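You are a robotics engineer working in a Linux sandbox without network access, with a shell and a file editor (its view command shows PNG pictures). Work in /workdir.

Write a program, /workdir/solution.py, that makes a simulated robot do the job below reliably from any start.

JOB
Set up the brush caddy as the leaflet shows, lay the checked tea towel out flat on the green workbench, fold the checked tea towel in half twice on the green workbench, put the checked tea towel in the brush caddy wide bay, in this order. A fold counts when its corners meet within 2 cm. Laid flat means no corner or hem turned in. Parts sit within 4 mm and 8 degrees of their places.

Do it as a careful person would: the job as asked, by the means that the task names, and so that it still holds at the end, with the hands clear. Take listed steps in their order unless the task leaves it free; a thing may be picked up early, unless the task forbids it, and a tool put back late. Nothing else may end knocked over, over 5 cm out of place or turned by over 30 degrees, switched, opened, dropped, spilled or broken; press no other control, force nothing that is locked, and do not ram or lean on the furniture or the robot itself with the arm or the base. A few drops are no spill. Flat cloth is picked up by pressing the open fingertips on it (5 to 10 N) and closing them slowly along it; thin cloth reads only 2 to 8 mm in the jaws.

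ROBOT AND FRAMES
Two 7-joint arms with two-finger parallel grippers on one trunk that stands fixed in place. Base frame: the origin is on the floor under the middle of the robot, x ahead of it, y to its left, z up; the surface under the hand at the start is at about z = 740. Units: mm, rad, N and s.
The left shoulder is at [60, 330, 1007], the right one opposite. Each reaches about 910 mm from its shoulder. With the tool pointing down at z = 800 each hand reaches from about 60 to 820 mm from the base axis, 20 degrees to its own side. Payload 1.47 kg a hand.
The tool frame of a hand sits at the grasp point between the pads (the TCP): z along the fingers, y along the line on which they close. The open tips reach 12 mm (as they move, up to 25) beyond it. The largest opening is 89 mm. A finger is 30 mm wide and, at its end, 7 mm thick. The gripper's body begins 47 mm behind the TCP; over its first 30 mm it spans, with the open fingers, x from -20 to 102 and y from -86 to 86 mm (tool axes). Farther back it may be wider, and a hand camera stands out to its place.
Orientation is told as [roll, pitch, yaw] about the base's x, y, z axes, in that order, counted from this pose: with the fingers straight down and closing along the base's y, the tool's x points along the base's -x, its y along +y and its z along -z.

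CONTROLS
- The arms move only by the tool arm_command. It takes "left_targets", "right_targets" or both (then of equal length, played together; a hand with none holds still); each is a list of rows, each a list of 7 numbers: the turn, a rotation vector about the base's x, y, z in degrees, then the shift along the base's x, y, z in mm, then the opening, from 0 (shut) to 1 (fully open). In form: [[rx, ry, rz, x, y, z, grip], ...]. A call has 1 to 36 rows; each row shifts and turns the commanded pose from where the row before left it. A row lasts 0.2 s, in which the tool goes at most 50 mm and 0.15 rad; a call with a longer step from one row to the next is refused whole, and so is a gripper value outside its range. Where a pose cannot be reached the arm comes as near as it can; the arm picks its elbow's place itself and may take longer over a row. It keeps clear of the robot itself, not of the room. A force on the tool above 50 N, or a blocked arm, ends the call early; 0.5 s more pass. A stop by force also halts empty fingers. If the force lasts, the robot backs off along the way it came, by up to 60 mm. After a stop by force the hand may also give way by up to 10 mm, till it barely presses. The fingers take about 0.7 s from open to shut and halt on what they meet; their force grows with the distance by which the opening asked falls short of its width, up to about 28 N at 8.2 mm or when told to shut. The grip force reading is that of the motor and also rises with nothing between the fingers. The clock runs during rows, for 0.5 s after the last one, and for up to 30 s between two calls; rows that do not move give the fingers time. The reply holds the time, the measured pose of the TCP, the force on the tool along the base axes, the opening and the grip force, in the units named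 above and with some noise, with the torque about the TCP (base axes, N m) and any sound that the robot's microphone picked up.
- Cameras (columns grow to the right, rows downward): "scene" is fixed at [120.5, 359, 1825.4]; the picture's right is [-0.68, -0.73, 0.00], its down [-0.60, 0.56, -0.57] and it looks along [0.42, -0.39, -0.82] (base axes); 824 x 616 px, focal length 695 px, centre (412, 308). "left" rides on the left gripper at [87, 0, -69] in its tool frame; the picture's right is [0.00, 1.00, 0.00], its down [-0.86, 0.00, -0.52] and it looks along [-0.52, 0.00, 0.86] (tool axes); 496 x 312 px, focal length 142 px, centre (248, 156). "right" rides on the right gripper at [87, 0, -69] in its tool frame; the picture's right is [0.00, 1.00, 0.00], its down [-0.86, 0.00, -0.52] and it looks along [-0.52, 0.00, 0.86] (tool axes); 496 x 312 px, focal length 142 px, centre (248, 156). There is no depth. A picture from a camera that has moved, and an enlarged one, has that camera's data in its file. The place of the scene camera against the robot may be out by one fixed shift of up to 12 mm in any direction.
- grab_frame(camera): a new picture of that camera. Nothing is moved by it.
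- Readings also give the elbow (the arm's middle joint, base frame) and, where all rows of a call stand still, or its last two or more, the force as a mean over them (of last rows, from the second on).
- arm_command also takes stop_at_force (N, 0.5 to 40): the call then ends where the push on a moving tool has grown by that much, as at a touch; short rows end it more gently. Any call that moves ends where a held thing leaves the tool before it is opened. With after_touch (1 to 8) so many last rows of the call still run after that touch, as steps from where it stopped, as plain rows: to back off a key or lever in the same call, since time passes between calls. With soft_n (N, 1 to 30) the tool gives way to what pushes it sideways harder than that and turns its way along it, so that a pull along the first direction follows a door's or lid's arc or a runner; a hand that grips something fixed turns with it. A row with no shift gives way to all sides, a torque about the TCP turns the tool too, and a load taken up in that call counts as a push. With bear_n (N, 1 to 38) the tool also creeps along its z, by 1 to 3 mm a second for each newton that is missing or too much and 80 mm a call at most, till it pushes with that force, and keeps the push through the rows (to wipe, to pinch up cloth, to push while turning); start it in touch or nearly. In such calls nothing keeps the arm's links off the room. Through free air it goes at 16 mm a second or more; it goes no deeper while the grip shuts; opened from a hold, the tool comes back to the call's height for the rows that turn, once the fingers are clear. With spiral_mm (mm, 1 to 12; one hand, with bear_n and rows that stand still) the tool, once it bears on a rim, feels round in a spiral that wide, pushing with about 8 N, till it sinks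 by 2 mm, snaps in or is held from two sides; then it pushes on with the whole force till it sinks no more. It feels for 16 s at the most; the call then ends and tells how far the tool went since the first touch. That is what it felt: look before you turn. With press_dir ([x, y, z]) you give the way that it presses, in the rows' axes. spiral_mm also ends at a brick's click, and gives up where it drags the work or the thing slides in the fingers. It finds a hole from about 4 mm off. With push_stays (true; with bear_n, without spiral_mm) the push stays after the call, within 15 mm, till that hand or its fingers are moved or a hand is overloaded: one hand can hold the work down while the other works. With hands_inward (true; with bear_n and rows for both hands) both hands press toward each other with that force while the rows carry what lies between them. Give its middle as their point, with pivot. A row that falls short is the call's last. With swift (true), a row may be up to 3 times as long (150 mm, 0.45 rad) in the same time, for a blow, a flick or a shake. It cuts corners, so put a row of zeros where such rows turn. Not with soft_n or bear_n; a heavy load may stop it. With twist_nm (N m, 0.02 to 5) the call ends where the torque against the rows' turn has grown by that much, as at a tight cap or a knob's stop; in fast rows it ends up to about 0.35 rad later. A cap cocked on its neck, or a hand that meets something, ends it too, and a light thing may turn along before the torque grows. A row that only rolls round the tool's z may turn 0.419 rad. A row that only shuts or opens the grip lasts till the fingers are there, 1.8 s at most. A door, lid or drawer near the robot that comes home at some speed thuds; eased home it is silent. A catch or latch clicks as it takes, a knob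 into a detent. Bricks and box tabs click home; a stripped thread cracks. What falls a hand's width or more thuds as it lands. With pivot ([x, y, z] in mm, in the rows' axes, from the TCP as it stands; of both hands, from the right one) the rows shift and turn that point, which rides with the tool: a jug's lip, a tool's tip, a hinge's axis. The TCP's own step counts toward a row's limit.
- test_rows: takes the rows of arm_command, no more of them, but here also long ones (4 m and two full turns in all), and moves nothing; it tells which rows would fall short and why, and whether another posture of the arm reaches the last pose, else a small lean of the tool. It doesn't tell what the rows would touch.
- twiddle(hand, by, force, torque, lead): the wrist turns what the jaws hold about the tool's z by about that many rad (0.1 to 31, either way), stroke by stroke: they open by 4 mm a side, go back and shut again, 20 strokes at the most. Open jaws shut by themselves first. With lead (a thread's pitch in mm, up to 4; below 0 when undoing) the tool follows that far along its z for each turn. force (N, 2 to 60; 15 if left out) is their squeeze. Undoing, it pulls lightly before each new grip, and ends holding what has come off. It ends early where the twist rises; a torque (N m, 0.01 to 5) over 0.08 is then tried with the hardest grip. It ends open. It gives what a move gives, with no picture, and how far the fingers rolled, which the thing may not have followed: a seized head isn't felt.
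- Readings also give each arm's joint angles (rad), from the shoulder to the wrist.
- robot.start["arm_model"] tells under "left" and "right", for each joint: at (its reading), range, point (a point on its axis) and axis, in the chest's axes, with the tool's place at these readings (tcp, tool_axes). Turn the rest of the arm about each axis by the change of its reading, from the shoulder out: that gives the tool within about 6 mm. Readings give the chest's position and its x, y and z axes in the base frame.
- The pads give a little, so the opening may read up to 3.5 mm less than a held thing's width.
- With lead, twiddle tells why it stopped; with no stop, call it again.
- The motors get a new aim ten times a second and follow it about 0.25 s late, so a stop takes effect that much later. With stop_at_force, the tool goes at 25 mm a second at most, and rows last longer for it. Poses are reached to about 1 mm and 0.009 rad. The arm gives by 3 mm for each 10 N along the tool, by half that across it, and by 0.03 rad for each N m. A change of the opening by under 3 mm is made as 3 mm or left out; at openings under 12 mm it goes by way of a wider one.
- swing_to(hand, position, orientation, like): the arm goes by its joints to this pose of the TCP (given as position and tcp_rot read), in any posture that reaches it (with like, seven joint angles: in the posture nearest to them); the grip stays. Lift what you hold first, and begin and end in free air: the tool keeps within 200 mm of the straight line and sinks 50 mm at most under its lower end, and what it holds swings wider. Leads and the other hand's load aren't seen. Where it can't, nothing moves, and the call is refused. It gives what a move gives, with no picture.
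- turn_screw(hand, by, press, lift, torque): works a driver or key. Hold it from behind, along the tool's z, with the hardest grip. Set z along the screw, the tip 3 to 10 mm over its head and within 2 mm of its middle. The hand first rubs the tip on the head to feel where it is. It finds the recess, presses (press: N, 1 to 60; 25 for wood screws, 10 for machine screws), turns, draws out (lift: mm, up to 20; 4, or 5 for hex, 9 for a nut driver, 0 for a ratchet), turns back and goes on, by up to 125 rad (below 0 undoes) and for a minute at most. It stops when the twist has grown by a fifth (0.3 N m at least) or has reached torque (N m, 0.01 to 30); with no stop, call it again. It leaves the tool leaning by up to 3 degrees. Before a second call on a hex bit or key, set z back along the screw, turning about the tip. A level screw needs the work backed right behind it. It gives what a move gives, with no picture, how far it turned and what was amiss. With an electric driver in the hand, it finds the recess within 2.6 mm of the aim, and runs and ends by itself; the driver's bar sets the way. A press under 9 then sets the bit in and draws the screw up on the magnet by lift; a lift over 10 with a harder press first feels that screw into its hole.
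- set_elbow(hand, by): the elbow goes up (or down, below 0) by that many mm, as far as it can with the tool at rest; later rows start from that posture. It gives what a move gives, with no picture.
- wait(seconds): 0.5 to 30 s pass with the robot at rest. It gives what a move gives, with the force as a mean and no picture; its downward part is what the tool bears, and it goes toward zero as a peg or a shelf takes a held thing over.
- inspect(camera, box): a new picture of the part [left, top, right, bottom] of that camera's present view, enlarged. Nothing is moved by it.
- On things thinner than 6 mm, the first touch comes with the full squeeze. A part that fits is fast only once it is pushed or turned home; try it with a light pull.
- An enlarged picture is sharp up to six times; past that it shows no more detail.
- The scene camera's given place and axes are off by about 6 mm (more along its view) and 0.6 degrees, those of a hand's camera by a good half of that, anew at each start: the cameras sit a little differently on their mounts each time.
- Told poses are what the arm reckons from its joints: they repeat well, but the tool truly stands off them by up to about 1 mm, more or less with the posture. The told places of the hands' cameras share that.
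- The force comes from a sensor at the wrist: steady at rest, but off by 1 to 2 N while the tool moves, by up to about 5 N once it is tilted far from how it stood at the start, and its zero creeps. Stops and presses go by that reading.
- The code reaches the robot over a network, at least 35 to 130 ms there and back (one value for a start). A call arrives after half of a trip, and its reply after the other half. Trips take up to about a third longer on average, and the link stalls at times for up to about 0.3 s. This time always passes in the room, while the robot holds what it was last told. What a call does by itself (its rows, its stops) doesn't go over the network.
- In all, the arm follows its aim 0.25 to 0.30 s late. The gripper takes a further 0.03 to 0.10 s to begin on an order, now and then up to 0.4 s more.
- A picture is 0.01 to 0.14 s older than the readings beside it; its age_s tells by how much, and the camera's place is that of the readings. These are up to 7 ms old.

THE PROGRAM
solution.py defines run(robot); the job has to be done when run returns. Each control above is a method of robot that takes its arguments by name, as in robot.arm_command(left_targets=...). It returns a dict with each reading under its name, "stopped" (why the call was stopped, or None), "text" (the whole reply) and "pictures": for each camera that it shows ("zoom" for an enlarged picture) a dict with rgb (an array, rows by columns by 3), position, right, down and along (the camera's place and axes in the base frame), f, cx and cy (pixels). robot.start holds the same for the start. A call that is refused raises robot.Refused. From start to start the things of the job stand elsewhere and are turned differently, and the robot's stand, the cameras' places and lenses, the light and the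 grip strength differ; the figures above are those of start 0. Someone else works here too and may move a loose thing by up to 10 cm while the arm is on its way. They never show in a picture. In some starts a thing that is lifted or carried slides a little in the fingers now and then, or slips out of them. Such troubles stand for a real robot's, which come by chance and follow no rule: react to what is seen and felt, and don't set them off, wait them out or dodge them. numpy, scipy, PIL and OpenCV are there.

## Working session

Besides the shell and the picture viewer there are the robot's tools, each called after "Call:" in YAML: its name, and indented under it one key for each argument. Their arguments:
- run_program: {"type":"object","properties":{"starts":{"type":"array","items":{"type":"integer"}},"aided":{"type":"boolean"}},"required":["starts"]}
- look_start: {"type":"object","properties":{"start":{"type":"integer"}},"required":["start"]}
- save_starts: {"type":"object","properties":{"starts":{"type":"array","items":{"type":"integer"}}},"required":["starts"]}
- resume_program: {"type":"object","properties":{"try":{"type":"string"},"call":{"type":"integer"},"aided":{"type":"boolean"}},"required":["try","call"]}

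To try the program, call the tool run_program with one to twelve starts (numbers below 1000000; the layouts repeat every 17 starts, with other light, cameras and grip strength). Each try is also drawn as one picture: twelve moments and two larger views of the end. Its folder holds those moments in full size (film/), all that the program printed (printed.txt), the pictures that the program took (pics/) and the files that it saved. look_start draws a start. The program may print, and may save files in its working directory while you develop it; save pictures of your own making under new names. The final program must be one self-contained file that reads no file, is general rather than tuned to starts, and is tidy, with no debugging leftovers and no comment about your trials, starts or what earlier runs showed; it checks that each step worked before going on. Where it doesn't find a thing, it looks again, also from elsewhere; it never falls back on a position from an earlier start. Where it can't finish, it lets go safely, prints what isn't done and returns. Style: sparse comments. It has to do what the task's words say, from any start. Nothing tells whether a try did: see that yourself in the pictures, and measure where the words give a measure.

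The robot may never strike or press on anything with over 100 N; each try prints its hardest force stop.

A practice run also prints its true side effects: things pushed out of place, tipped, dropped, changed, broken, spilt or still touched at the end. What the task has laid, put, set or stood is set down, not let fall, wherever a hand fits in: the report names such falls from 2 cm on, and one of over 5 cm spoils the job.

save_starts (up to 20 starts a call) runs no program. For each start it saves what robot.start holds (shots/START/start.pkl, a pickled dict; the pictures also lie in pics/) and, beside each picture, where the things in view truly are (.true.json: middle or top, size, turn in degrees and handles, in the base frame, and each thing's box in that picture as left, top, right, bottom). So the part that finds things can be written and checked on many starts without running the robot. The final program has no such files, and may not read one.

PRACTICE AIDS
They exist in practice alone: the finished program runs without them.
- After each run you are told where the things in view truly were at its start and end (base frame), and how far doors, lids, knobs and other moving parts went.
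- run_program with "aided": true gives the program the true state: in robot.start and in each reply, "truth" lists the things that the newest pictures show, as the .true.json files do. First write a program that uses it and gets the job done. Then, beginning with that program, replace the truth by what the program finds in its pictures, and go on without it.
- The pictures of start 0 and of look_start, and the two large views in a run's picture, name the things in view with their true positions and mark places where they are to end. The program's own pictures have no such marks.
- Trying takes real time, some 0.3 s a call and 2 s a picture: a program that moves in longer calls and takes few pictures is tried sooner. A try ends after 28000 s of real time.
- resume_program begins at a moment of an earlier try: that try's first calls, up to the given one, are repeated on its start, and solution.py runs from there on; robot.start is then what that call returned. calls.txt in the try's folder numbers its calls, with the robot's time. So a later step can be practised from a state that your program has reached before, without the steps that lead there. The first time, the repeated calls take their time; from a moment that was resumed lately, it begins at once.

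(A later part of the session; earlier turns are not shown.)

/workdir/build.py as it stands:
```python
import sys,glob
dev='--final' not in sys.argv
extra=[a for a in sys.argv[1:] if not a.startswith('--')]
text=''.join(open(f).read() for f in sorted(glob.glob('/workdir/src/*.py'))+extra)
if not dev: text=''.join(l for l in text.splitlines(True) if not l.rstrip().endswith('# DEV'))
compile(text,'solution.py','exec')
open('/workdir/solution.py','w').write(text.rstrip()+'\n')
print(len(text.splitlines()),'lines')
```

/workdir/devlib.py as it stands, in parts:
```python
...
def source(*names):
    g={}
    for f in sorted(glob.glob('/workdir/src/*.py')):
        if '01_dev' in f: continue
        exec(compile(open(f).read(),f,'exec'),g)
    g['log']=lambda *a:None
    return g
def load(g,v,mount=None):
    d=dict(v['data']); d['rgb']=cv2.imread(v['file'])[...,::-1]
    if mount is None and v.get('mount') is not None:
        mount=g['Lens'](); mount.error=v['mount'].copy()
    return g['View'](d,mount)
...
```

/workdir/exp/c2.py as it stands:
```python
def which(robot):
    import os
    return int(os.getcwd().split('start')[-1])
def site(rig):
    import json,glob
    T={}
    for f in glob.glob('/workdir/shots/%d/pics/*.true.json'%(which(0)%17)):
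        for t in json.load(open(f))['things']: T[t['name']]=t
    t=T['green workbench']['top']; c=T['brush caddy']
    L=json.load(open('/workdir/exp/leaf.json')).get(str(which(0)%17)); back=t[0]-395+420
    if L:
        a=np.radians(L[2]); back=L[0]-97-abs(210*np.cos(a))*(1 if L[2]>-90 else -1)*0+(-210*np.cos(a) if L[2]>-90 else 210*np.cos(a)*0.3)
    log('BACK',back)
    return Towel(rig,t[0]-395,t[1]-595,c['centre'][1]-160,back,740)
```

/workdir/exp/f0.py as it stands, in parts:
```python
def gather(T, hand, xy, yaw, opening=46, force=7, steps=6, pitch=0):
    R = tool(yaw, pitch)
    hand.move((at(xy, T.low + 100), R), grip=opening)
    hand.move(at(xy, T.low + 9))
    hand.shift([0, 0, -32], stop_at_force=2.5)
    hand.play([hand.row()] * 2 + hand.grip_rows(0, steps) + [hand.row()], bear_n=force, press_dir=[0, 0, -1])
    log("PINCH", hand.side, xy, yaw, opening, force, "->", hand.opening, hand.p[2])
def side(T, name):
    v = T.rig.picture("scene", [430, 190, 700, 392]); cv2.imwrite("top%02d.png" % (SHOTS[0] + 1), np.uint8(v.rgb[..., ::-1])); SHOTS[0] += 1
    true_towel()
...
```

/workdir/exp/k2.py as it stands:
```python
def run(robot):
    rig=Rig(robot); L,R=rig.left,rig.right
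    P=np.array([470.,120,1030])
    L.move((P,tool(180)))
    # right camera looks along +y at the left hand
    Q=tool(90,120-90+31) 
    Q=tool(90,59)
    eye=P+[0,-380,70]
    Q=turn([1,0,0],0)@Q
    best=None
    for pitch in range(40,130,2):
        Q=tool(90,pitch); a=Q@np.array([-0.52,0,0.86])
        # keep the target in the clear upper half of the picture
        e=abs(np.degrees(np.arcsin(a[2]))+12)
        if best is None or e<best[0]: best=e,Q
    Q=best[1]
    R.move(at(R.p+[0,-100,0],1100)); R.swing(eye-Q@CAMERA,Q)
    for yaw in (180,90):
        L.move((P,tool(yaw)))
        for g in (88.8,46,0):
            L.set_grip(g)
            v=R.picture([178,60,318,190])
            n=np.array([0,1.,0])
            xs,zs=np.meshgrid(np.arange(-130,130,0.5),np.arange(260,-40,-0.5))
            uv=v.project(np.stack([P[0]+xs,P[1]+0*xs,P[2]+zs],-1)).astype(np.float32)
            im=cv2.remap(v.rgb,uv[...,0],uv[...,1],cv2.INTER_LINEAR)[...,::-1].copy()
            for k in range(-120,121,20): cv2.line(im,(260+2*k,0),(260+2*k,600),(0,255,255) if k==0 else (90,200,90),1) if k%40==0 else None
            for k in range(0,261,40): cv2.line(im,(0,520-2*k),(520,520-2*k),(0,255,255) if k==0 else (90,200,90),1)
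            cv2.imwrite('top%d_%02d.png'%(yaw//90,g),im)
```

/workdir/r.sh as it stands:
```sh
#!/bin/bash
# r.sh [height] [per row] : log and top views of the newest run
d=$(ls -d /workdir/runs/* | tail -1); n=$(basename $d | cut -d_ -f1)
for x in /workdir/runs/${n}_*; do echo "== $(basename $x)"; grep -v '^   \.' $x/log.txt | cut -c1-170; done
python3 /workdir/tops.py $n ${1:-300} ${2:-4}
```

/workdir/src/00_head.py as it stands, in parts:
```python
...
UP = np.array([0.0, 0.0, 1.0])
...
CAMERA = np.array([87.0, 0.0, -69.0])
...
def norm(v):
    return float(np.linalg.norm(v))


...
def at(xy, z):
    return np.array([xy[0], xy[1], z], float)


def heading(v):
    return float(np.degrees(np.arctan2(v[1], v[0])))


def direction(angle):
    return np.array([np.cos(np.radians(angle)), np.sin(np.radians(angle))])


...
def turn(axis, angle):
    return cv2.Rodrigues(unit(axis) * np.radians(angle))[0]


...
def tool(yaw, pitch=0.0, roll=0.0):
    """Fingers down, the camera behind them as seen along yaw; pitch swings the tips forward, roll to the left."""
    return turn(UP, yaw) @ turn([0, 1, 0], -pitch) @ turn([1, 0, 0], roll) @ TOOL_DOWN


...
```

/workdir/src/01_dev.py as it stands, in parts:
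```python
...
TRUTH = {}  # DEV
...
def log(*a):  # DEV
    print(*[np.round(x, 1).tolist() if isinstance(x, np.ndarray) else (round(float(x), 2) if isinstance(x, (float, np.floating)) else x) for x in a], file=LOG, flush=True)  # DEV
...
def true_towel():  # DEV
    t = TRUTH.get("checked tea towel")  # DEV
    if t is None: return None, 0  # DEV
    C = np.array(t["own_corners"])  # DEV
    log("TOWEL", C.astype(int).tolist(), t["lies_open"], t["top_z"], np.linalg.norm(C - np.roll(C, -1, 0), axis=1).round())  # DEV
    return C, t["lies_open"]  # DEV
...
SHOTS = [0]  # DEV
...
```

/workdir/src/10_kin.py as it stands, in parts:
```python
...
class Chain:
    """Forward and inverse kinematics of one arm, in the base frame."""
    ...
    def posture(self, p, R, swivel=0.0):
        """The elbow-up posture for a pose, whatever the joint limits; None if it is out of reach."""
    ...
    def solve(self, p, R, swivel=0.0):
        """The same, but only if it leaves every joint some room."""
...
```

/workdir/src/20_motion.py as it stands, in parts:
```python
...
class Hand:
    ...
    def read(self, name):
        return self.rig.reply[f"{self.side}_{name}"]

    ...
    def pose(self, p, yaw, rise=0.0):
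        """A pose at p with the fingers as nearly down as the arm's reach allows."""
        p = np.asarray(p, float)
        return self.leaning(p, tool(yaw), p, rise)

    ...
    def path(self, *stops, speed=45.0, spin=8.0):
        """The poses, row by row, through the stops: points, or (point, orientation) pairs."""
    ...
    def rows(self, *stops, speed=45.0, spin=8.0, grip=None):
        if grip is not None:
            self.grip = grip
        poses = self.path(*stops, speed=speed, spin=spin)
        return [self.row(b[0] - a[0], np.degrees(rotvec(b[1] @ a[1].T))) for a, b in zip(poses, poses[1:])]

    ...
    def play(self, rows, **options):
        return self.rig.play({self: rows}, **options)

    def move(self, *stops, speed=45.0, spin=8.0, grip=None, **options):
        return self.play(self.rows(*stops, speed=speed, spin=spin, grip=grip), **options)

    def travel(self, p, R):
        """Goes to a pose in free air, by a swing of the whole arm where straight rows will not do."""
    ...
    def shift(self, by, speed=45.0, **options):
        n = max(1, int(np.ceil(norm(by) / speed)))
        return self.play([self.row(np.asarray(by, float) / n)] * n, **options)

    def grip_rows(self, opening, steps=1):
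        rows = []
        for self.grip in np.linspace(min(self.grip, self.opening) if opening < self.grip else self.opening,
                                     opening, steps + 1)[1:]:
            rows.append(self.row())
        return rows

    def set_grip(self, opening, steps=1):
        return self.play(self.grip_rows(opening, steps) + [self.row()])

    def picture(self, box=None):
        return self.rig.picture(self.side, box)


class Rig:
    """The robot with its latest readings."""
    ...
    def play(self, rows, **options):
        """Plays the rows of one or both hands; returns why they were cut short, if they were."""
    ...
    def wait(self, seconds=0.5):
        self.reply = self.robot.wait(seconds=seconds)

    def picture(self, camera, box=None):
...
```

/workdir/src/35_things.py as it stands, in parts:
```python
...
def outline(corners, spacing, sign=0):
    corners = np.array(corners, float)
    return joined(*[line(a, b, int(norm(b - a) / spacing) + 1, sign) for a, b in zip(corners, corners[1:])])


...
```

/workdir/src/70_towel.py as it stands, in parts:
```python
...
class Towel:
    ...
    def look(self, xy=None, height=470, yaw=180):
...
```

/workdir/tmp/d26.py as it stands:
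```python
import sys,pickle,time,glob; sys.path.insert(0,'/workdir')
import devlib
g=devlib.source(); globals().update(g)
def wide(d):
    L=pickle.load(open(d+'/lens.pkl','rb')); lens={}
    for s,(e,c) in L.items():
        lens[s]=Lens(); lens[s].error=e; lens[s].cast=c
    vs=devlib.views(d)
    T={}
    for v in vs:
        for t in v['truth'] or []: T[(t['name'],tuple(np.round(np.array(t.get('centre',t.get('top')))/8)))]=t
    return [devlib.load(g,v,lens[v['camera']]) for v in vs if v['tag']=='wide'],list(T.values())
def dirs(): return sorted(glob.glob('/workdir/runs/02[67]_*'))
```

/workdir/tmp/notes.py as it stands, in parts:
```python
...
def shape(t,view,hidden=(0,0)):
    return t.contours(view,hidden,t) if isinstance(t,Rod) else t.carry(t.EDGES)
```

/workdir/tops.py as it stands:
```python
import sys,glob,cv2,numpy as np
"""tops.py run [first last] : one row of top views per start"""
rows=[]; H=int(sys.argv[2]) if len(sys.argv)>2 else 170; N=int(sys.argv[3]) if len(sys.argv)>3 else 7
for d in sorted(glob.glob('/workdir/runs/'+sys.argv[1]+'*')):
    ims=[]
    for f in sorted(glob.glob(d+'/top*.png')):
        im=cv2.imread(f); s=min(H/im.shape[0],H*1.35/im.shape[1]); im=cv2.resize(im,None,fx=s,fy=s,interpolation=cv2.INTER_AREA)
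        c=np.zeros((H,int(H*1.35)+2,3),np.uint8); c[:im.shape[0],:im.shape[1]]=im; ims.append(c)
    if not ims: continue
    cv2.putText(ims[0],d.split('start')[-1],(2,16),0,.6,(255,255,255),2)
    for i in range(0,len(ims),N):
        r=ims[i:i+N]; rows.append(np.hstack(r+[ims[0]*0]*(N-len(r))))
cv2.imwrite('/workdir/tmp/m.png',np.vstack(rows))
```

View /workdir/tmp/m.png

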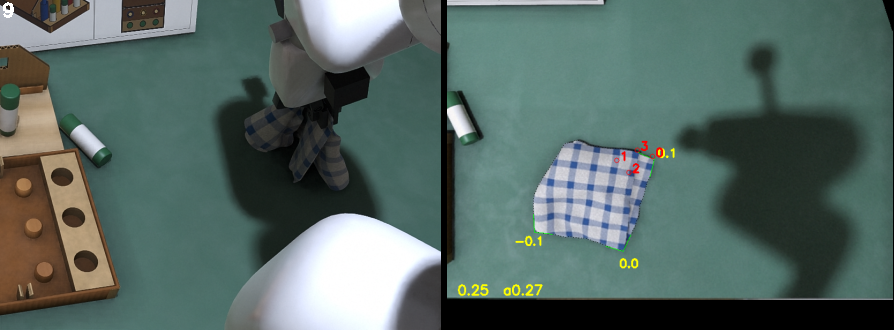

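```bash
cd /workdir; cat > exp/f1.py <<'EOF'
def peek(T, eye, target, w=70):
    """left camera side view"""
    hand=T.left; eye=np.array(eye,float); d=np.array(target,float)-eye
    el=np.degrees(np.arctan2(-d[2],norm(d[:2])))
    R=tool(heading(d)+180, -(90-el)-0+31*0)
    return R
def run(robot):
    rig=Rig(robot); T=site(rig); hand=rig.right
    centre, along = np.array([353.,-440.]), np.array([0.,1.])
    gather(T, hand, centre, 180, 88, 10, 12)
    side(T,'')
    hand.move(at(centre, T.top + 120), at(centre , T.top + 225), speed=35)
    rig.wait(1)
    v=rig.picture('right',[110,0,386,174]); SHOTS[0]+=1; cv2.imwrite("top%02d.png"%SHOTS[0],np.uint8(v.rgb[...,::-1])); true_towel()
    side(T,'')
    P=lambda d,h,r:(at(centre+d*along,T.top+h), turn([1,0,0],-r)@tool(180))
    hand.move(P(-170,215,0),P(-150,170,15),P(-40,125,35),P(50,60,45),P(90,28,45), speed=30)
    hand.play(hand.grip_rows(24,3) + hand.rows(hand.p - 40 * hand.R[:,2], hand.p + [0,30,120]))
    cl=T.look()
    for yaw,off in ((180,[75,0]),(270,[0,-75])):
        R=tool(yaw,-25); eye=at(cl.centre+off+ -direction(yaw)*110*0+np.array(off)*0.9,T.top+125)
        R=tool(yaw+180,-20) if yaw==180 else tool(90,-20)
        hand.move(at(hand.p,T.top+220)); hand.travel(eye-R@CAMERA+100*UP,R); hand.move(eye-R@CAMERA)
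        v=rig.picture('right'); SHOTS[0]+=1; cv2.imwrite("top%02d.png"%SHOTS[0],np.uint8(v.rgb[...,::-1]))
EOF
python3 - <<'EOF'
import re
s=open('/workdir/exp/f1.py').read()
s=s[:s.index("    for yaw,off")]+'''    for yaw in (180,90):
        R=tool(yaw,0); eye=at(cl.centre-direction(yaw)*125,T.top+115)
        hand.move(at(hand.p,T.top+220)); hand.travel(eye-R@CAMERA+100*UP,R); hand.move(eye-R@CAMERA)
        v=rig.picture('right',[110,0,386,174]); SHOTS[0]+=1; cv2.imwrite("top%02d.png"%SHOTS[0],np.uint8(v.rgb[...,::-1]))
'''
s=s.replace("T.top+115","T.top+135")
open('/workdir/exp/f1.py','w').write(s)
EOF
python3 build.py exp/c2.py exp/f0.py exp/f1.py
```

```text
1935 lines
```

Call:
resume_program:
  try: "023_start9"
  call: 114
  aided: true

```text
start 9: the program ran to its end; ended at 275 s after 25 calls; force stops 0; side effects: none; picture: runs/039_start9/film.png
truly, at the start (base frame, mm): brush caddy middle [355.0, -79.0, 760.0], turned -90.0 degrees; caddy handle middle [583.0, -126.0, 791.0], turned -91.0 degrees; red tube middle [497.0, 2.0, 783.0], turned -91.0 degrees; red stencil brush middle [550.0, -49.0, 811.0], turned -91.0 degrees; paste stick middle [544.0, -93.0, 787.0], turned -36.0 degrees; yellow tube middle [659.0, 51.0, 754.0], turned 97.0 degrees; yellow stencil brush middle [552.0, 51.0, 811.0], turned -91.0 degrees; paste stick middle [516.0, -152.0, 787.0], turned -177.0 degrees; blue tube middle [498.0, 52.0, 783.0], turned -91.0 degrees; blue stencil brush middle [551.0, 1.0, 811.0], turned -91.0 degrees; paste stick middle [513.0, -305.0, 781.0], turned 42.0 degrees; checked tea towel middle [446.0, -494.0, 761.0], its own corners [[427.0, -380.0, 741.0], [399.0, -489.0, 741.0], [426.0, -610.0, 741.0], [469.0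, -442.0, 744.0]], 21% lying open; green workbench top [598.0, -348.0, 740.0], turned -90.0 degrees; brush caddy wide bay top [354.0, -24.0, 748.0], turned -90.0 degrees; brush board middle [536.0, -74.0, 758.0], turned -91.0 degrees; small yellow t-shirt middle [469.0, 387.0, 772.0], its own corners (two of the hem, then the upper outer ends) [[378.0, 357.0, 746.0], [465.0, 349.0, 742.0], [543.0, 316.0, 743.0], [437.0, 482.0, 741.0]], the middle of its top edge [558.0, 433.0, 747.0], 23% lying open
truly, at the end (base frame, mm): brush caddy middle [355.0, -79.0, 760.0], turned -90.0 degrees; caddy handle middle [583.0, -126.0, 791.0], turned -91.0 degrees; red tube middle [497.0, 2.0, 783.0], turned -91.0 degrees; red stencil brush middle [550.0, -49.0, 811.0], turned -91.0 degrees; paste stick middle [544.0, -93.0, 787.0], turned -36.0 degrees; yellow tube middle [659.0, 51.0, 754.0], turned 97.0 degrees; yellow stencil brush middle [552.0, 51.0, 811.0], turned -91.0 degrees; paste stick middle [516.0, -152.0, 787.0], turned -177.0 degrees; blue tube middle [498.0, 52.0, 783.0], turned -91.0 degrees; blue stencil brush middle [551.0, 1.0, 811.0], turned -91.0 degrees; paste stick middle [479.0, -252.0, 753.0], turned -63.0 degrees; checked tea towel middle [356.0, -412.0, 747.0], its own corners [[420.0, -496.0, 749.0], [426.0, -486.0, 745.0], [435.0, -478.0, 745.0], [413.0, -478.0, 760.0]], 26% lying open; green workbench top [598.0, -348.0, 740.0], turned -90.0 degrees; brush caddy wide bay top [354.0, -24.0, 748.0], turned -90.0 degrees; brush board middle [536.0, -74.0, 758.0], turned -91.0 degrees; caddy leaflet middle [752.0, -259.0, 873.0], turned -89.0 degrees
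```

```bash
cd /workdir; ./r.sh 400 3
```

```text
== 039_start9
BACK 623.0
PINCH right [353.0, -440.0] 180 88 10 -> 4.1 766.8
TOWEL [[430, -560, 742], [432, -327, 745], [425, -318, 751], [429, -545, 750]] 0.38 777.0 [233.0, 13.0, 227.0, 17.0]
TOWEL [[415, -466, 812], [418, -425, 818], [426, -414, 820], [396, -478, 832]] 0.08 968.0 [42.0, 14.0, 72.0, 30.0]
TOWEL [[415, -466, 812], [418, -425, 818], [426, -415, 820], [396, -478, 832]] 0.08 968.0 [42.0, 13.0, 71.0, 30.0]
TOWEL [[420, -496, 749], [426, -486, 745], [435, -478, 745], [413, -478, 760]] 0.26 773.0 [12.0, 12.0, 27.0, 22.0]
```

View /workdir/tmp/m.png

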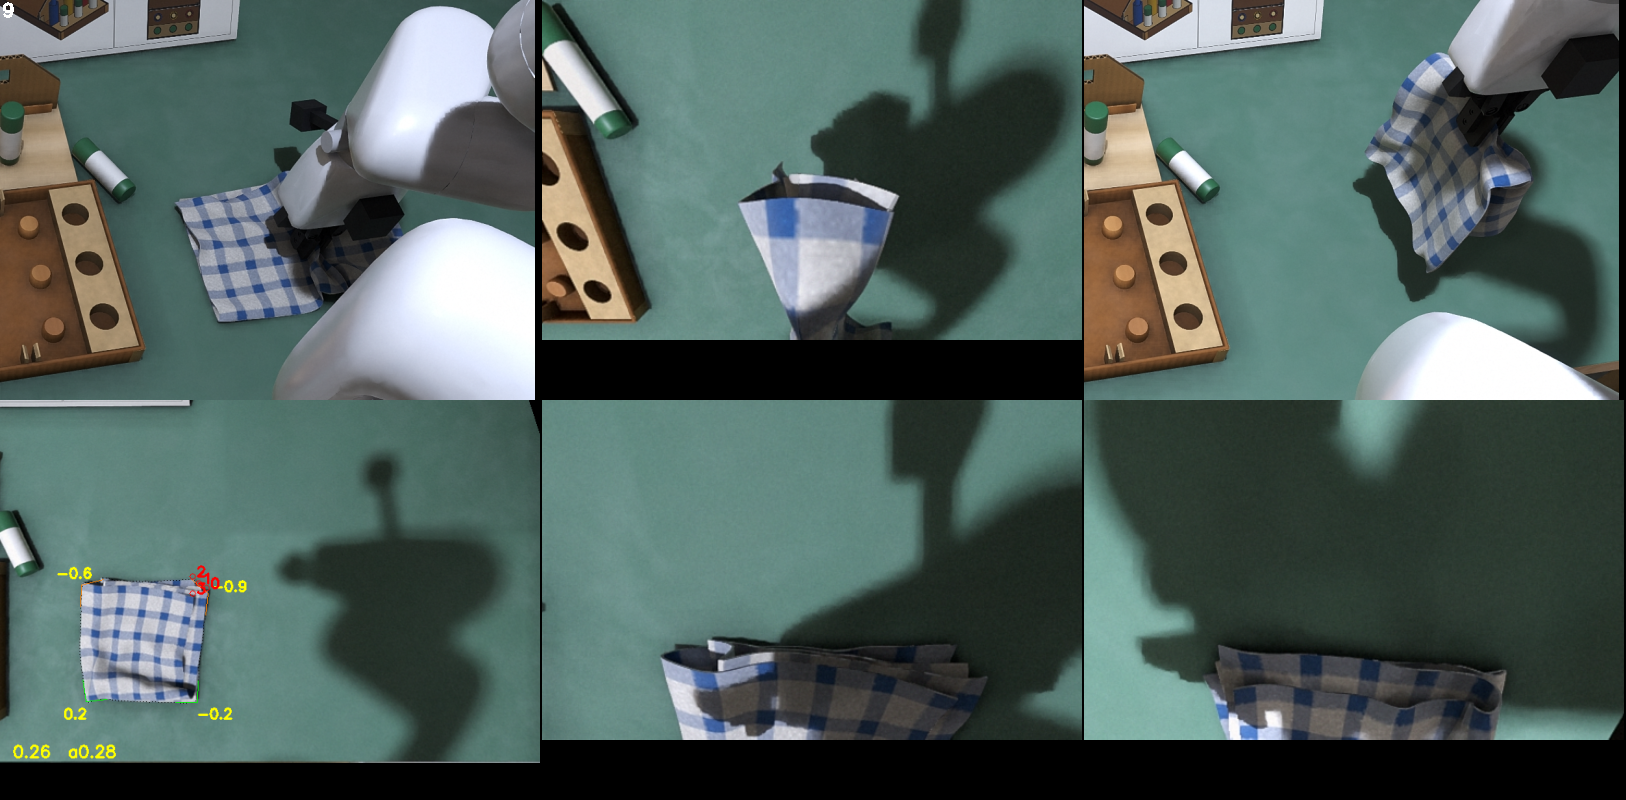

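```bash
cd /workdir; cat > exp/f1.py <<'EOF'
def closeup(T, c):
    hand=T.right; R=tool(180,-31); eye=at(c,T.top+190)
    hand.move(hand.pose(at(hand.p,T.top+170),hand.yaw)); hand.travel(eye-R@CAMERA,R)
    v=T.rig.picture('right',[150,58,346,190]); SHOTS[0]+=1; cv2.imwrite("top%02d.png"%SHOTS[0],np.uint8(v.rgb[...,::-1]))
def run(robot):
    rig=Rig(robot); T=site(rig); hand=rig.right
    cl=T.look(); edge=np.percentile(cl.outline[:,1],92); log('edge',edge,cl.centre)
    centre, along = np.array([cl.centre[0],edge-20]), np.array([0.,1.])
    gather(T, hand, centre, 180, 60, 10, 10)
    side(T,'')
    hand.move(at(centre, T.top + 120), at(centre-60*along , T.top + 215), speed=35)
    rig.wait(1)
    side(T,'')
    P=lambda d,h,r:(at(centre+d*along,T.top+h), turn([1,0,0],-r)@tool(180))
    hand.move(P(-240,205,0),P(-220,170,15),P(-120,125,35),P(-40,60,45),P(0,28,45), speed=30)
    hand.play(hand.grip_rows(30,3) + hand.rows(hand.p - 40 * hand.R[:,2], hand.p + [0,30,120]))
    cl=T.look()
EOF
python3 build.py exp/c2.py exp/f0.py exp/f1.py
```

```text
1929 lines
```

Call:
resume_program:
  try: "039_start9"
  call: 132
  aided: true

```text
start 9: the program ran to its end; ended at 294 s after 21 calls; force stops 0; side effects: none; picture: runs/040_start9/film.png
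truly, at the start (base frame, mm): brush caddy middle [355.0, -79.0, 760.0], turned -90.0 degrees; caddy handle middle [583.0, -126.0, 791.0], turned -91.0 degrees; red tube middle [497.0, 2.0, 783.0], turned -91.0 degrees; red stencil brush middle [550.0, -49.0, 811.0], turned -91.0 degrees; paste stick middle [544.0, -93.0, 787.0], turned -36.0 degrees; yellow tube middle [659.0, 51.0, 754.0], turned 97.0 degrees; yellow stencil brush middle [552.0, 51.0, 811.0], turned -91.0 degrees; paste stick middle [516.0, -152.0, 787.0], turned -177.0 degrees; blue tube middle [498.0, 52.0, 783.0], turned -91.0 degrees; blue stencil brush middle [551.0, 1.0, 811.0], turned -91.0 degrees; paste stick middle [513.0, -305.0, 781.0], turned 42.0 degrees; checked tea towel middle [446.0, -494.0, 761.0], its own corners [[427.0, -380.0, 741.0], [399.0, -489.0, 741.0], [426.0, -610.0, 741.0], [469.0, -442.0, 744.0]], 21% lying open; green workbench top [598.0, -348.0, 740.0], turned -90.0 degrees; brush caddy wide bay top [354.0, -24.0, 748.0], turned -90.0 degrees; brush board middle [536.0, -74.0, 758.0], turned -91.0 degrees; small yellow t-shirt middle [469.0, 387.0, 772.0], its own corners (two of the hem, then the upper outer ends) [[378.0, 357.0, 746.0], [465.0, 349.0, 742.0], [543.0, 316.0, 743.0], [437.0, 482.0, 741.0]], the middle of its top edge [558.0, 433.0, 747.0], 23% lying open
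truly, at the end (base frame, mm): brush caddy middle [355.0, -79.0, 760.0], turned -90.0 degrees; caddy handle middle [583.0, -126.0, 791.0], turned -91.0 degrees; red tube middle [497.0, 2.0, 783.0], turned -91.0 degrees; red stencil brush middle [550.0, -49.0, 811.0], turned -91.0 degrees; paste stick middle [544.0, -93.0, 787.0], turned -36.0 degrees; yellow tube middle [659.0, 51.0, 754.0], turned 97.0 degrees; yellow stencil brush middle [552.0, 51.0, 811.0], turned -91.0 degrees; paste stick middle [516.0, -152.0, 787.0], turned -177.0 degrees; blue tube middle [498.0, 52.0, 783.0], turned -91.0 degrees; blue stencil brush middle [551.0, 1.0, 811.0], turned -91.0 degrees; paste stick middle [479.0, -252.0, 753.0], turned -63.0 degrees; checked tea towel middle [343.0, -451.0, 752.0], its own corners [[320.0, -582.0, 741.0], [289.0, -486.0, 741.0], [413.0, -494.0, 748.0], [398.0, -487.0, 751.0]], 28% lying open; green workbench top [598.0, -348.0, 740.0], turned -90.0 degrees; brush caddy wide bay top [354.0, -24.0, 748.0], turned -90.0 degrees; brush board middle [536.0, -74.0, 758.0], turned -91.0 degrees
```

```bash
cd /workdir; tail -30 runs/039_start9/calls.txt | tr '\n' ';'; ./r.sh 300 4
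```

```text
110 229.6 s arm_command;111 232.0 s arm_command;112 235.3 s arm_command;113 236.1 s arm_command;114 239.3 s arm_command;115 241.3 s arm_command;116 242.6 s arm_command;117 244.4 s arm_command;118 250.2 s arm_command;119 250.2 s inspect;120 252.1 s arm_command;121 253.6 s wait;122 253.7 s inspect;123 253.7 s inspect;124 258.1 s arm_command;125 260.7 s arm_command;126 262.5 s arm_command;127 264.5 s arm_command;128 264.6 s inspect;129 264.6 s inspect;130 264.7 s inspect;131 264.8 s inspect;132 266.3 s arm_command;133 267.5 s arm_command;134 268.8 s arm_command;135 268.8 s inspect;136 270.2 s arm_command;137 274.0 s arm_command;138 275.2 s arm_command;139 275.3 s inspect;== 040_start9
BACK 623.0
TOWEL [[420, -496, 749], [426, -486, 745], [435, -478, 745], [413, -478, 760]] 0.26 773.0 [12.0, 12.0, 27.0, 22.0]
edge -333.0 [352.9, -412.1]
PINCH right [352.9, -353.0] 180 60 10 -> 10.1 768.0
TOWEL [[423, -472, 751], [429, -462, 746], [438, -456, 745], [417, -454, 761]] 0.23 777.0 [13.0, 11.0, 26.0, 21.0]
TOWEL [[345, -440, 741], [319, -429, 741], [398, -391, 800], [382, -449, 815]] 0.12 957.0 [28.0, 106.0, 62.0, 83.0]
TOWEL [[320, -582, 741], [289, -486, 741], [413, -494, 748], [398, -487, 751]] 0.28 780.0 [101.0, 124.0, 17.0, 123.0]
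```

View /workdir/tmp/m.png

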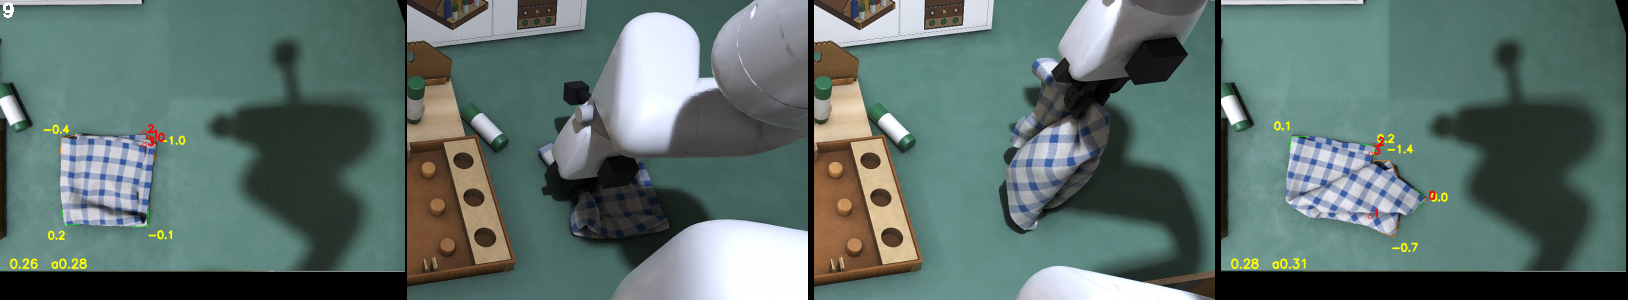

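```bash
cd /workdir; cat src/10_kin.py; cat devlib.py | head -40; cat src/50_grasp.py | head -50
```

```text
# ---------------------------------------------------------------- kinematics

JOINT_ROOM = np.array([0.2, 0.2, 0.2, 0.62, 0.3, 0.2, 0.2])


class Chain:
    """Forward and inverse kinematics of one arm, in the base frame."""

    def __init__(self, start, side):
        model = start["arm_model"][side]
        axes, origin = np.array(start["chest axes"]).T, np.array(start["chest position"])
        self.zero = np.array(model["at"])
        self.low, self.high = np.array(model["range"]).T
        self.points = np.array(model["point"]) @ axes.T + origin
        self.axes = np.array([unit(a) for a in model["axis"]]) @ axes.T
        self.tcp = axes @ np.array(model["tcp"]) + origin
        self.frame = axes @ np.array(model["tool_axes"]).T
        self.shoulder = self.points[0]
        self.sign = np.sign(self.axes[0][2])

    def forward(self, q):
        R, t = np.eye(3), np.zeros(3)
        points, axes = np.zeros((7, 3)), np.zeros((7, 3))
        for i in range(7):
            points[i], axes[i] = R @ self.points[i] + t, R @ self.axes[i]
            step = cv2.Rodrigues(axes[i] * (q[i] - self.zero[i]))[0]
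            R, t = step @ R, step @ (t - points[i]) + points[i]
        return R @ self.tcp + t, R @ self.frame, points, axes

    def track(self, q, p, R, rounds=40, swivel=0.0):
        """Joint angles near q for a pose, with the elbow kept up; None if it is out of reach."""
        q = np.array(q, float)
        for n in range(rounds):
            now, frame, points, axes = self.forward(q)
            error = np.r_[(p - now) / 300, cv2.Rodrigues(R @ frame.T)[0].ravel()]
            if n > 2 and norm(error) < 0.003:
                return q
            J = np.vstack([np.cross(axes, now - points).T / 300, axes.T])
            inverse = J.T @ np.linalg.inv(J @ J.T + 1e-3 * np.eye(6))
            step = inverse @ error
            if n < 6:
                step -= (np.eye(7) - inverse @ J)[:, 2] * 0.4 * (q[2] - swivel)
            q += step * min(1.0, 0.4 / max(np.abs(step).max(), 1e-9))
        return None

    def posture(self, p, R, swivel=0.0):
        """The elbow-up posture for a pose, whatever the joint limits; None if it is out of reach."""
        q = np.array([self.sign * np.radians(heading(p - self.shoulder)), 0.0, 0, 1.7, 0, 1.2, 0])
        q[6] -= self.sign * np.radians(wrap(split_pose(R)[1] - split_pose(self.forward(q)[1])[1]))
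        q = self.track(q, p, R, 60, swivel)
        if q is not None:
            q[[4, 6]] = wrap(q[[4, 6]], 2 * np.pi)
        return q

    def solve(self, p, R, swivel=0.0):
        """The same, but only if it leaves every joint some room."""
        q = self.posture(np.asarray(p, float), R, swivel)
        if q is None or np.any(q < self.low + JOINT_ROOM) or np.any(q > self.high - np.minimum(JOINT_ROOM, 0.3)):
            return None
        return q


import pickle,glob,os
def views(d):
    out=[]
    with open(d+'/views.pkl','rb') as f:
        while True:
            try: out.append(pickle.load(f))
            except EOFError: break
    files=sorted(glob.glob(d+'/pics/*.png'))
    files=[f for f in files if not os.path.basename(f).startswith('000_')]
    if len(files)==len(out):
        for v,f in zip(out,files): v['file']=f
    return out
import numpy as np,cv2
def source(*names):
    g={}
    for f in sorted(glob.glob('/workdir/src/*.py')):
        if '01_dev' in f: continue
        exec(compile(open(f).read(),f,'exec'),g)
    g['log']=lambda *a:None
    return g
def load(g,v,mount=None):
    d=dict(v['data']); d['rgb']=cv2.imread(v['file'])[...,::-1]
    if mount is None and v.get('mount') is not None:
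        mount=g['Lens'](); mount.error=v['mount'].copy()
    return g['View'](d,mount)
def things(n):
    import json
    T={}
    for f in glob.glob(f'/workdir/shots/{n%17}/pics/*.true.json'):
        for t in json.load(open(f))['things']: T[t['name']]=t
    return T
def survey_dirs():
    return sorted(glob.glob('/workdir/runs/02[45]_*'))
def truth(d):
    import json
    return json.load(open(d+'/truth.json'))
def draw(view,contours,im=None,col=(0,255,0),s=1):
    if im is None: im=cv2.resize(view.rgb[...,::-1],None,fx=s,fy=s,interpolation=cv2.INTER_CUBIC).copy()
    for p in view.project(contours[0]): cv2.circle(im,tuple(int(round(a)) for a in (p+0.5)*s-0.5),1,col,-1)
    return im
# ---------------------------------------------------------------- planning grasps

SPARE = 12.0
HOVER = 48.0


def gripper_parts(opening):
    """Points on the two fingers, on the body and wrist, and on the camera, in the tool frame."""
    half = opening / 2
    profile = np.vstack([[(half, TIP), (half + 7, TIP), (half + 7, 14), (half + 13, 12), (half + 13, 0)],
                         np.linspace((half + 13, -18), (52 + 0.43 * opening, -40 - 0.26 * opening), 6)])
    fingers = [np.array([(x, side * y, z) for x in (-15, -5, 5, 15) for y, z in profile]) for side in (-1, 1)]
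    across = np.linspace(-53, 53, 10)
    body = np.vstack([grid(np.linspace(-28, 28, 6), across, -47), grid([-31, 31], across, -59),
                      grid([-38, 38], across, np.arange(-71, -140, -13)), *[circle(50, z, 20) for z in range(-150, -250, -16)]])
    camera = np.vstack([grid(np.linspace(38, 102, 7), np.linspace(-25, 25, 5), -55), grid(102, [-25, -12, 0, 12, 25], [-70, -85])])
    return *fingers, body, camera


def gripper(opening):
    return np.vstack(gripper_parts(opening))


def close_view(hand, points, margin=25.0):
    """An enlarged picture that holds the points, less what the gripper itself hides."""
    *fingers, body, _ = gripper_parts(hand.opening)
    own = [finger[finger[:, 2] > -35] for finger in fingers] + [body[body[:, 2] > -60]]
    return zoom(hand, points, margin).without([hand.p + part @ hand.R.T for part in own])


def clearance(points, blocks):
    """The least distance between a set of points and the blocks."""
    offset = points[..., None, :2] - blocks[:, :2]
    ahead = offset[..., 0] * blocks[:, 4] + offset[..., 1] * blocks[:, 5]
    along = np.abs(ahead) - blocks[:, 2]
    across = np.abs(offset[..., 1] * blocks[:, 4] - offset[..., 0] * blocks[:, 5]) - blocks[:, 3]
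    flat = np.hypot(np.maximum(along, 0), np.maximum(across, 0)) + np.minimum(np.maximum(along, across), 0) - blocks[:, 6]
    over = (points[..., None, 2] - blocks[:, 7] - ahead * blocks[:, 8]) / np.hypot(1, blocks[:, 8])
    gaps = np.where((flat > 0) & (over > 0), np.hypot(flat, over), np.maximum(flat, over))
    return gaps.min((-1, -2), initial=100)


def posed(points, poses):
    return np.array([p + points @ R.T for p, R in poses])


def stances(thing, hold, blocks, picking=False):
    """The poses with which the open gripper can have a hold on a thing, each with a cost, the roomiest first."""
    poses = [(thing.centre + frame @ hold[1], frame @ hold[2]) for frame in thing.frames()]
    points = posed(gripper(thing.width + SPARE), poses)
```

```bash
cd /workdir; cat > tmp/k5.py <<'EOF'
import sys; sys.path.insert(0,'/workdir')
from devlib import *
g=source(); globals().update(g)
st=pickle.load(open('shots/0/start.pkl','rb'))
for side in ('right','left'):
  ch=Chain(st,side)
  for front in (203,303):
    for tilt in (45,60):
      for az in (0,30,45):
        row=[]
        for y in ((-350,-450,-550,-650) if side=='right' else (-100,-300,-400)):
            s=''
            for cam in (90,270):
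                R=turn(UP,az if side=='right' else -az)@turn([0,1,0],-tilt)@tool(cam)
                p=np.array([front+8,y,752.])-23*R[:,2]
                q=ch.solve(p,R); q2=ch.posture(p,R)
                s+=('Y' if q is not None else 'n')
                if cam==90 and q2 is not None: s+='(%.1f,%.1f,%.1f)'%(q2[3],q2[4],q2[5])
            row.append('%d:%s'%(y,s))
        print(side,front,tilt,az,*row)
print(ch.low,ch.high)
EOF
python3 tmp/k5.py
```

```text
right 203 45 0 -350:n(4.0,0.6,-0.8)n -450:n(3.4,0.7,0.6)n -550:n(3.0,1.3,0.7)n -650:Y(2.6,1.3,0.9)Y
right 203 45 30 -350:n(3.5,0.6,1.1)n -450:n(3.0,0.8,0.8)n -550:Y(2.7,0.9,1.0)Y -650:Y(2.4,0.8,1.1)Y
right 203 45 45 -350:n(3.3,0.5,0.8)n -450:n(2.9,0.8,0.9)n -550:Y(2.6,0.7,1.1)Y -650:Y(2.2,0.7,1.2)Y
right 203 60 0 -350:n(4.2,0.7,-1.0)n -450:n(3.2,0.9,0.7)n -550:Y(2.8,1.4,1.4)Y -650:Y(2.6,1.4,1.2)Y
right 203 60 30 -350:n(3.2,1.0,1.1)n -450:Y(2.8,1.0,1.3)Y -550:Y(2.5,0.9,1.3)Y -650:Y(2.2,0.9,1.4)Y
right 203 60 45 -350:n(3.0,1.1,1.3)n -450:Y(2.7,0.8,1.2)Y -550:Y(2.4,0.8,1.3)Y -650:Y(2.0,0.7,1.5)Y
right 303 45 0 -350:n(3.2,-0.2,-1.9)n -450:n(3.3,0.1,-0.6)n -550:Y(2.8,1.8,0.3)Y -650:Y(2.6,1.6,0.8)Y
right 303 45 30 -350:n(3.3,0.5,-0.2)n -450:n(2.9,1.4,0.7)n -550:Y(2.6,1.2,0.9)Y -650:Y(2.3,1.0,1.0)Y
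right 303 45 45 -350:n(3.1,1.1,0.4)n -450:Y(2.8,1.1,0.9)Y -550:Y(2.5,1.0,1.0)Y -650:Y(2.2,0.8,1.1)Y
right 303 60 0 -350:n(3.0,-0.1,-2.4)n -450:n(3.3,-0.1,-0.3)n -550:Y(2.8,1.7,0.6)Y -650:Y(2.6,1.7,1.2)Y
right 303 60 30 -350:n(3.2,0.6,0.1)n -450:Y(2.8,1.5,1.4)Y -550:Y(2.5,1.2,1.3)Y -650:Y(2.2,1.1,1.3)Y
right 303 60 45 -350:n(3.0,1.2,0.7)n -450:Y(2.7,1.2,1.3)Y -550:Y(2.4,1.0,1.3)Y -650:Y(2.0,0.9,1.4)Y
left 203 45 0 -100:Y(2.3,-1.2,0.9)Y -300:Y(1.4,-0.9,1.1)Y -400:nn
left 203 45 30 -100:Y(2.5,-1.8,0.7)Y -300:Y(1.8,-1.3,0.6)Y -400:Y(1.3,-1.0,0.6)n
left 203 45 45 -100:Y(2.6,-2.2,0.7)Y -300:Y(1.9,-1.6,0.2)Y -400:Y(1.5,-1.0,0.3)n
left 203 60 0 -100:Y(2.2,-1.3,1.2)Y -300:Y(1.3,-1.1,1.3)Y -400:nn
left 203 60 30 -100:Y(2.5,-2.0,1.1)Y -300:Y(1.8,-1.7,0.8)Y -400:Y(1.4,-1.4,0.8)Y
left 203 60 45 -100:Y(2.8,-0.0,-0.7)n -300:Y(1.9,-2.1,0.6)Y -400:Y(1.5,-1.6,0.4)Y
left 303 45 0 -100:Y(2.2,-1.4,0.8)Y -300:Y(1.4,-0.9,1.0)Y -400:nn
left 303 45 30 -100:Y(2.4,-2.1,0.6)Y -300:Y(1.7,-1.3,0.4)Y -400:Y(1.3,-0.9,0.5)n
left 303 45 45 -100:Y(2.4,-2.5,0.5)Y -300:Y(1.8,-1.1,-0.2)Y -400:Y(1.4,-0.8,0.1)n
left 303 60 0 -100:Y(2.2,-1.5,1.1)Y -300:Y(1.3,-1.2,1.1)Y -400:nn
left 303 60 30 -100:Y(2.5,-2.3,1.0)Y -300:Y(1.8,-1.8,0.6)Y -400:Y(1.3,-1.4,0.6)Y
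left 303 60 45 -100:Y(2.6,0.3,-1.1)Y -300:Y(1.8,-2.3,0.5)Y -400:Y(1.4,-1.1,-0.2)Y
[-3.05433 -2.02458 -3.05433 -0.05236 -3.05433 -1.65806 -3.05433] [3.05433 2.05949 3.05433 3.15905 3.05433 3.10669 3.05433]
```

```bash
cd /workdir; cat >> exp/f0.py <<'EOF'
def slide(T, hand, xy, yaw, to, yaw2, force=5, opening=80):
    hand.move(hand.pose(at(hand.p,max(hand.p[2],T.low+100)),hand.yaw))
    hand.travel(at(xy, T.low + 100), tool(yaw)); hand.move(at(xy,T.low+20),grip=opening)
    hand.shift([0, 0, -45], stop_at_force=2)
    hand.play([hand.row()] * 2 + hand.rows((at(to,hand.p[2]),tool(yaw2)),speed=15,spin=5) + [hand.row()], bear_n=force, press_dir=[0, 0, -1])
    log("SLID", hand.p, hand.yaw, hand.force)
    hand.shift([0,0,80])
def closeup(T, c):
    hand=T.right; R=tool(180,-31); eye=at(c,T.top+230)
    hand.move(hand.pose(at(hand.p,T.top+200),hand.yaw)); hand.travel(eye-R@CAMERA,R)
    v=T.rig.picture('right',[150,58,346,190]); SHOTS[0]+=1; cv2.imwrite("top%02d.png"%SHOTS[0],np.uint8(v.rgb[...,::-1])); true_towel()
def snap(T,cam,box):
    v=T.rig.picture(cam,box); SHOTS[0]+=1; cv2.imwrite("top%02d.png"%SHOTS[0],np.uint8(v.rgb[...,::-1])); true_towel()
EOF
cat > exp/f1.py <<'EOF'
def run(robot):
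    rig=Rig(robot); T=site(rig); hand=rig.right
    slide(T,hand,[353,-412],200,[353,-520],110)
    snap(T,'scene',[480,170,780,395])
    slide(T,hand,[370,-520],180,[250,-590],180)
    snap(T,'scene',[560,170,824,368])
    C=np.array(TRUTH['checked tea towel']['own_corners']).mean(0)
    R=turn(UP,45)@turn([0,1,0],-55)@tool(270)
    tips=at(C[:2]+48*direction(45),T.top+9); p=tips-23*R[:,2]
    hand.grip=60
    hand.move(hand.p+100*UP); hand.travel(p-60*R[:,2]+[-20,-20,100],R)
    hand.move(p-[45,45,0], speed=30)
    hand.move(p, stop_at_force=4)
    snap(T,'right',None)
    hand.set_grip(0,4); log('CLAMP',hand.opening,hand.force)
    hand.move(p+[0,0,100],(p+[100,0,260],tool(300)),speed=25)
    rig.wait(1); log('CLAMP',hand.opening)
    snap(T,'scene',[560,120,824,318])
EOF
python3 build.py exp/c2.py exp/f0.py exp/f1.py
```

```text
1943 lines
```

Call:
resume_program:
  try: "039_start9"
  call: 132
  aided: true

```text
start 9: the program ran to its end; ended at 321 s after 25 calls; force stops 0; side effects: tea towel is still touched; picture: runs/041_start9/film.png
truly, at the start (base frame, mm): brush caddy middle [355.0, -79.0, 760.0], turned -90.0 degrees; caddy handle middle [583.0, -126.0, 791.0], turned -91.0 degrees; red tube middle [497.0, 2.0, 783.0], turned -91.0 degrees; red stencil brush middle [550.0, -49.0, 811.0], turned -91.0 degrees; paste stick middle [544.0, -93.0, 787.0], turned -36.0 degrees; yellow tube middle [659.0, 51.0, 754.0], turned 97.0 degrees; yellow stencil brush middle [552.0, 51.0, 811.0], turned -91.0 degrees; paste stick middle [516.0, -152.0, 787.0], turned -177.0 degrees; blue tube middle [498.0, 52.0, 783.0], turned -91.0 degrees; blue stencil brush middle [551.0, 1.0, 811.0], turned -91.0 degrees; paste stick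 middle [513.0, -305.0, 781.0], turned 42.0 degrees; checked tea towel middle [446.0, -494.0, 761.0], its own corners [[427.0, -380.0, 741.0], [399.0, -489.0, 741.0], [426.0, -610.0, 741.0], [469.0, -442.0, 744.0]], 21% lying open; green workbench top [598.0, -348.0, 740.0], turned -90.0 degrees; brush caddy wide bay top [354.0, -24.0, 748.0], turned -90.0 degrees; brush board middle [536.0, -74.0, 758.0], turned -91.0 degrees; small yellow t-shirt middle [469.0, 387.0, 772.0], its own corners (two of the hem, then the upper outer ends) [[378.0, 357.0, 746.0], [465.0, 349.0, 742.0], [543.0, 316.0, 743.0], [437.0, 482.0, 741.0]], the middle of its top edge [558.0, 433.0, 747.0], 23% lying open
truly, at the end (base frame, mm): brush caddy middle [355.0, -79.0, 760.0], turned -90.0 degrees; caddy handle middle [583.0, -126.0, 791.0], turned -91.0 degrees; red tube middle [497.0, 2.0, 783.0], turned -91.0 degrees; red stencil brush middle [550.0, -49.0, 811.0], turned -91.0 degrees; paste stick middle [544.0, -93.0, 787.0], turned -36.0 degrees; yellow tube middle [659.0, 51.0, 754.0], turned 97.0 degrees; yellow stencil brush middle [552.0, 51.0, 811.0], turned -91.0 degrees; paste stick middle [516.0, -152.0, 787.0], turned -177.0 degrees; blue tube middle [498.0, 52.0, 783.0], turned -91.0 degrees; blue stencil brush middle [551.0, 1.0, 811.0], turned -91.0 degrees; paste stick middle [479.0, -252.0, 753.0], turned -63.0 degrees; checked tea towel middle [304.0, -639.0, 936.0], its own corners [[300.0, -640.0, 985.0], [300.0, -652.0, 984.0], [292.0, -662.0, 991.0], [293.0, -621.0, 1034.0]], 11% lying open; green workbench top [598.0, -348.0, 740.0], turned -90.0 degrees; brush caddy wide bay top [354.0, -24.0, 748.0], turned -90.0 degrees; brush board middle [536.0, -74.0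, 758.0], turned -91.0 degrees
```

```bash
cd /workdir; ./r.sh 300 4
```

```text
== 041_start9
BACK 623.0
SLID [353.3, -519.7, 759.1] 110.12 [0.5, 1.8, 5.7]
TOWEL [[272, -588, 750], [282, -594, 746], [290, -603, 745], [290, -580, 761]] 0.26 772.0 [12.0, 12.0, 28.0, 23.0]
SLID [251.2, -589.9, 759.1] 179.91 [2.2, 0.8, 5.1]
TOWEL [[167, -659, 713], [174, -662, 716], [180, -671, 719], [168, -654, 740]] 0.25 767.0 [8.0, 11.0, 30.0, 27.0]
TOWEL [[187, -642, 711], [195, -650, 710], [198, -663, 712], [165, -650, 751]] 0.25 767.0 [11.0, 13.0, 53.0, 46.0]
CLAMP 5.5 [-16.0, -2.8, 2.2]
CLAMP 4.3
TOWEL [[300, -640, 985], [300, -652, 984], [292, -662, 991], [293, -621, 1034]] 0.11 1034.0 [12.0, 15.0, 59.0, 53.0]
```

View /workdir/tmp/m.png

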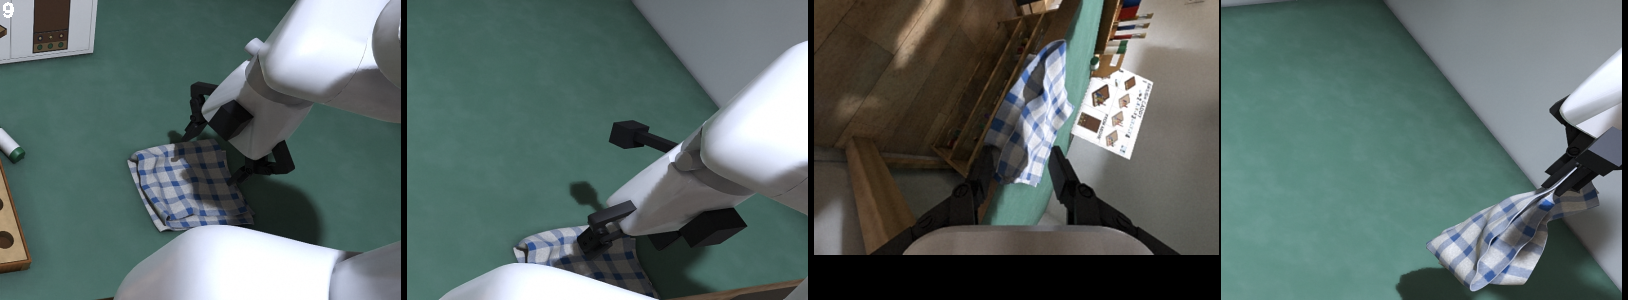

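```bash
cd /workdir; ls runs/041_start9/pics | tail -8; python3 - <<'EOF'
import cv2,glob
f=sorted(glob.glob('/workdir/runs/041_start9/pics/*right*.png'))[-1]; print(f)
im=cv2.imread(f); im=cv2.rotate(cv2.resize(im,None,fx=2,fy=2,interpolation=cv2.INTER_CUBIC),cv2.ROTATE_90_COUNTERCLOCKWISE)
im=cv2.convertScaleAbs(im,alpha=1.7)
b=cv2.imread('/workdir/runs/041_start9/film.png'); print(b.shape)
b=b[b.shape[0]//2:]; b=cv2.resize(b,None,fx=700/b.shape[0],fy=700/b.shape[0])
im=cv2.resize(im,None,fx=700/im.shape[0],fy=700/im.shape[0])
import numpy as np
cv2.imwrite('/workdir/tmp/m.png',np.hstack([im,b[:im.shape[0]]]))
EOF
```

```text
173_zoom.json
173_zoom.png
181_zoom.json
181_zoom.png
188_right.json
188_right.png
194_zoom.json
194_zoom.png
/workdir/runs/041_start9/pics/188_right.png
(1000, 1280, 3)
```

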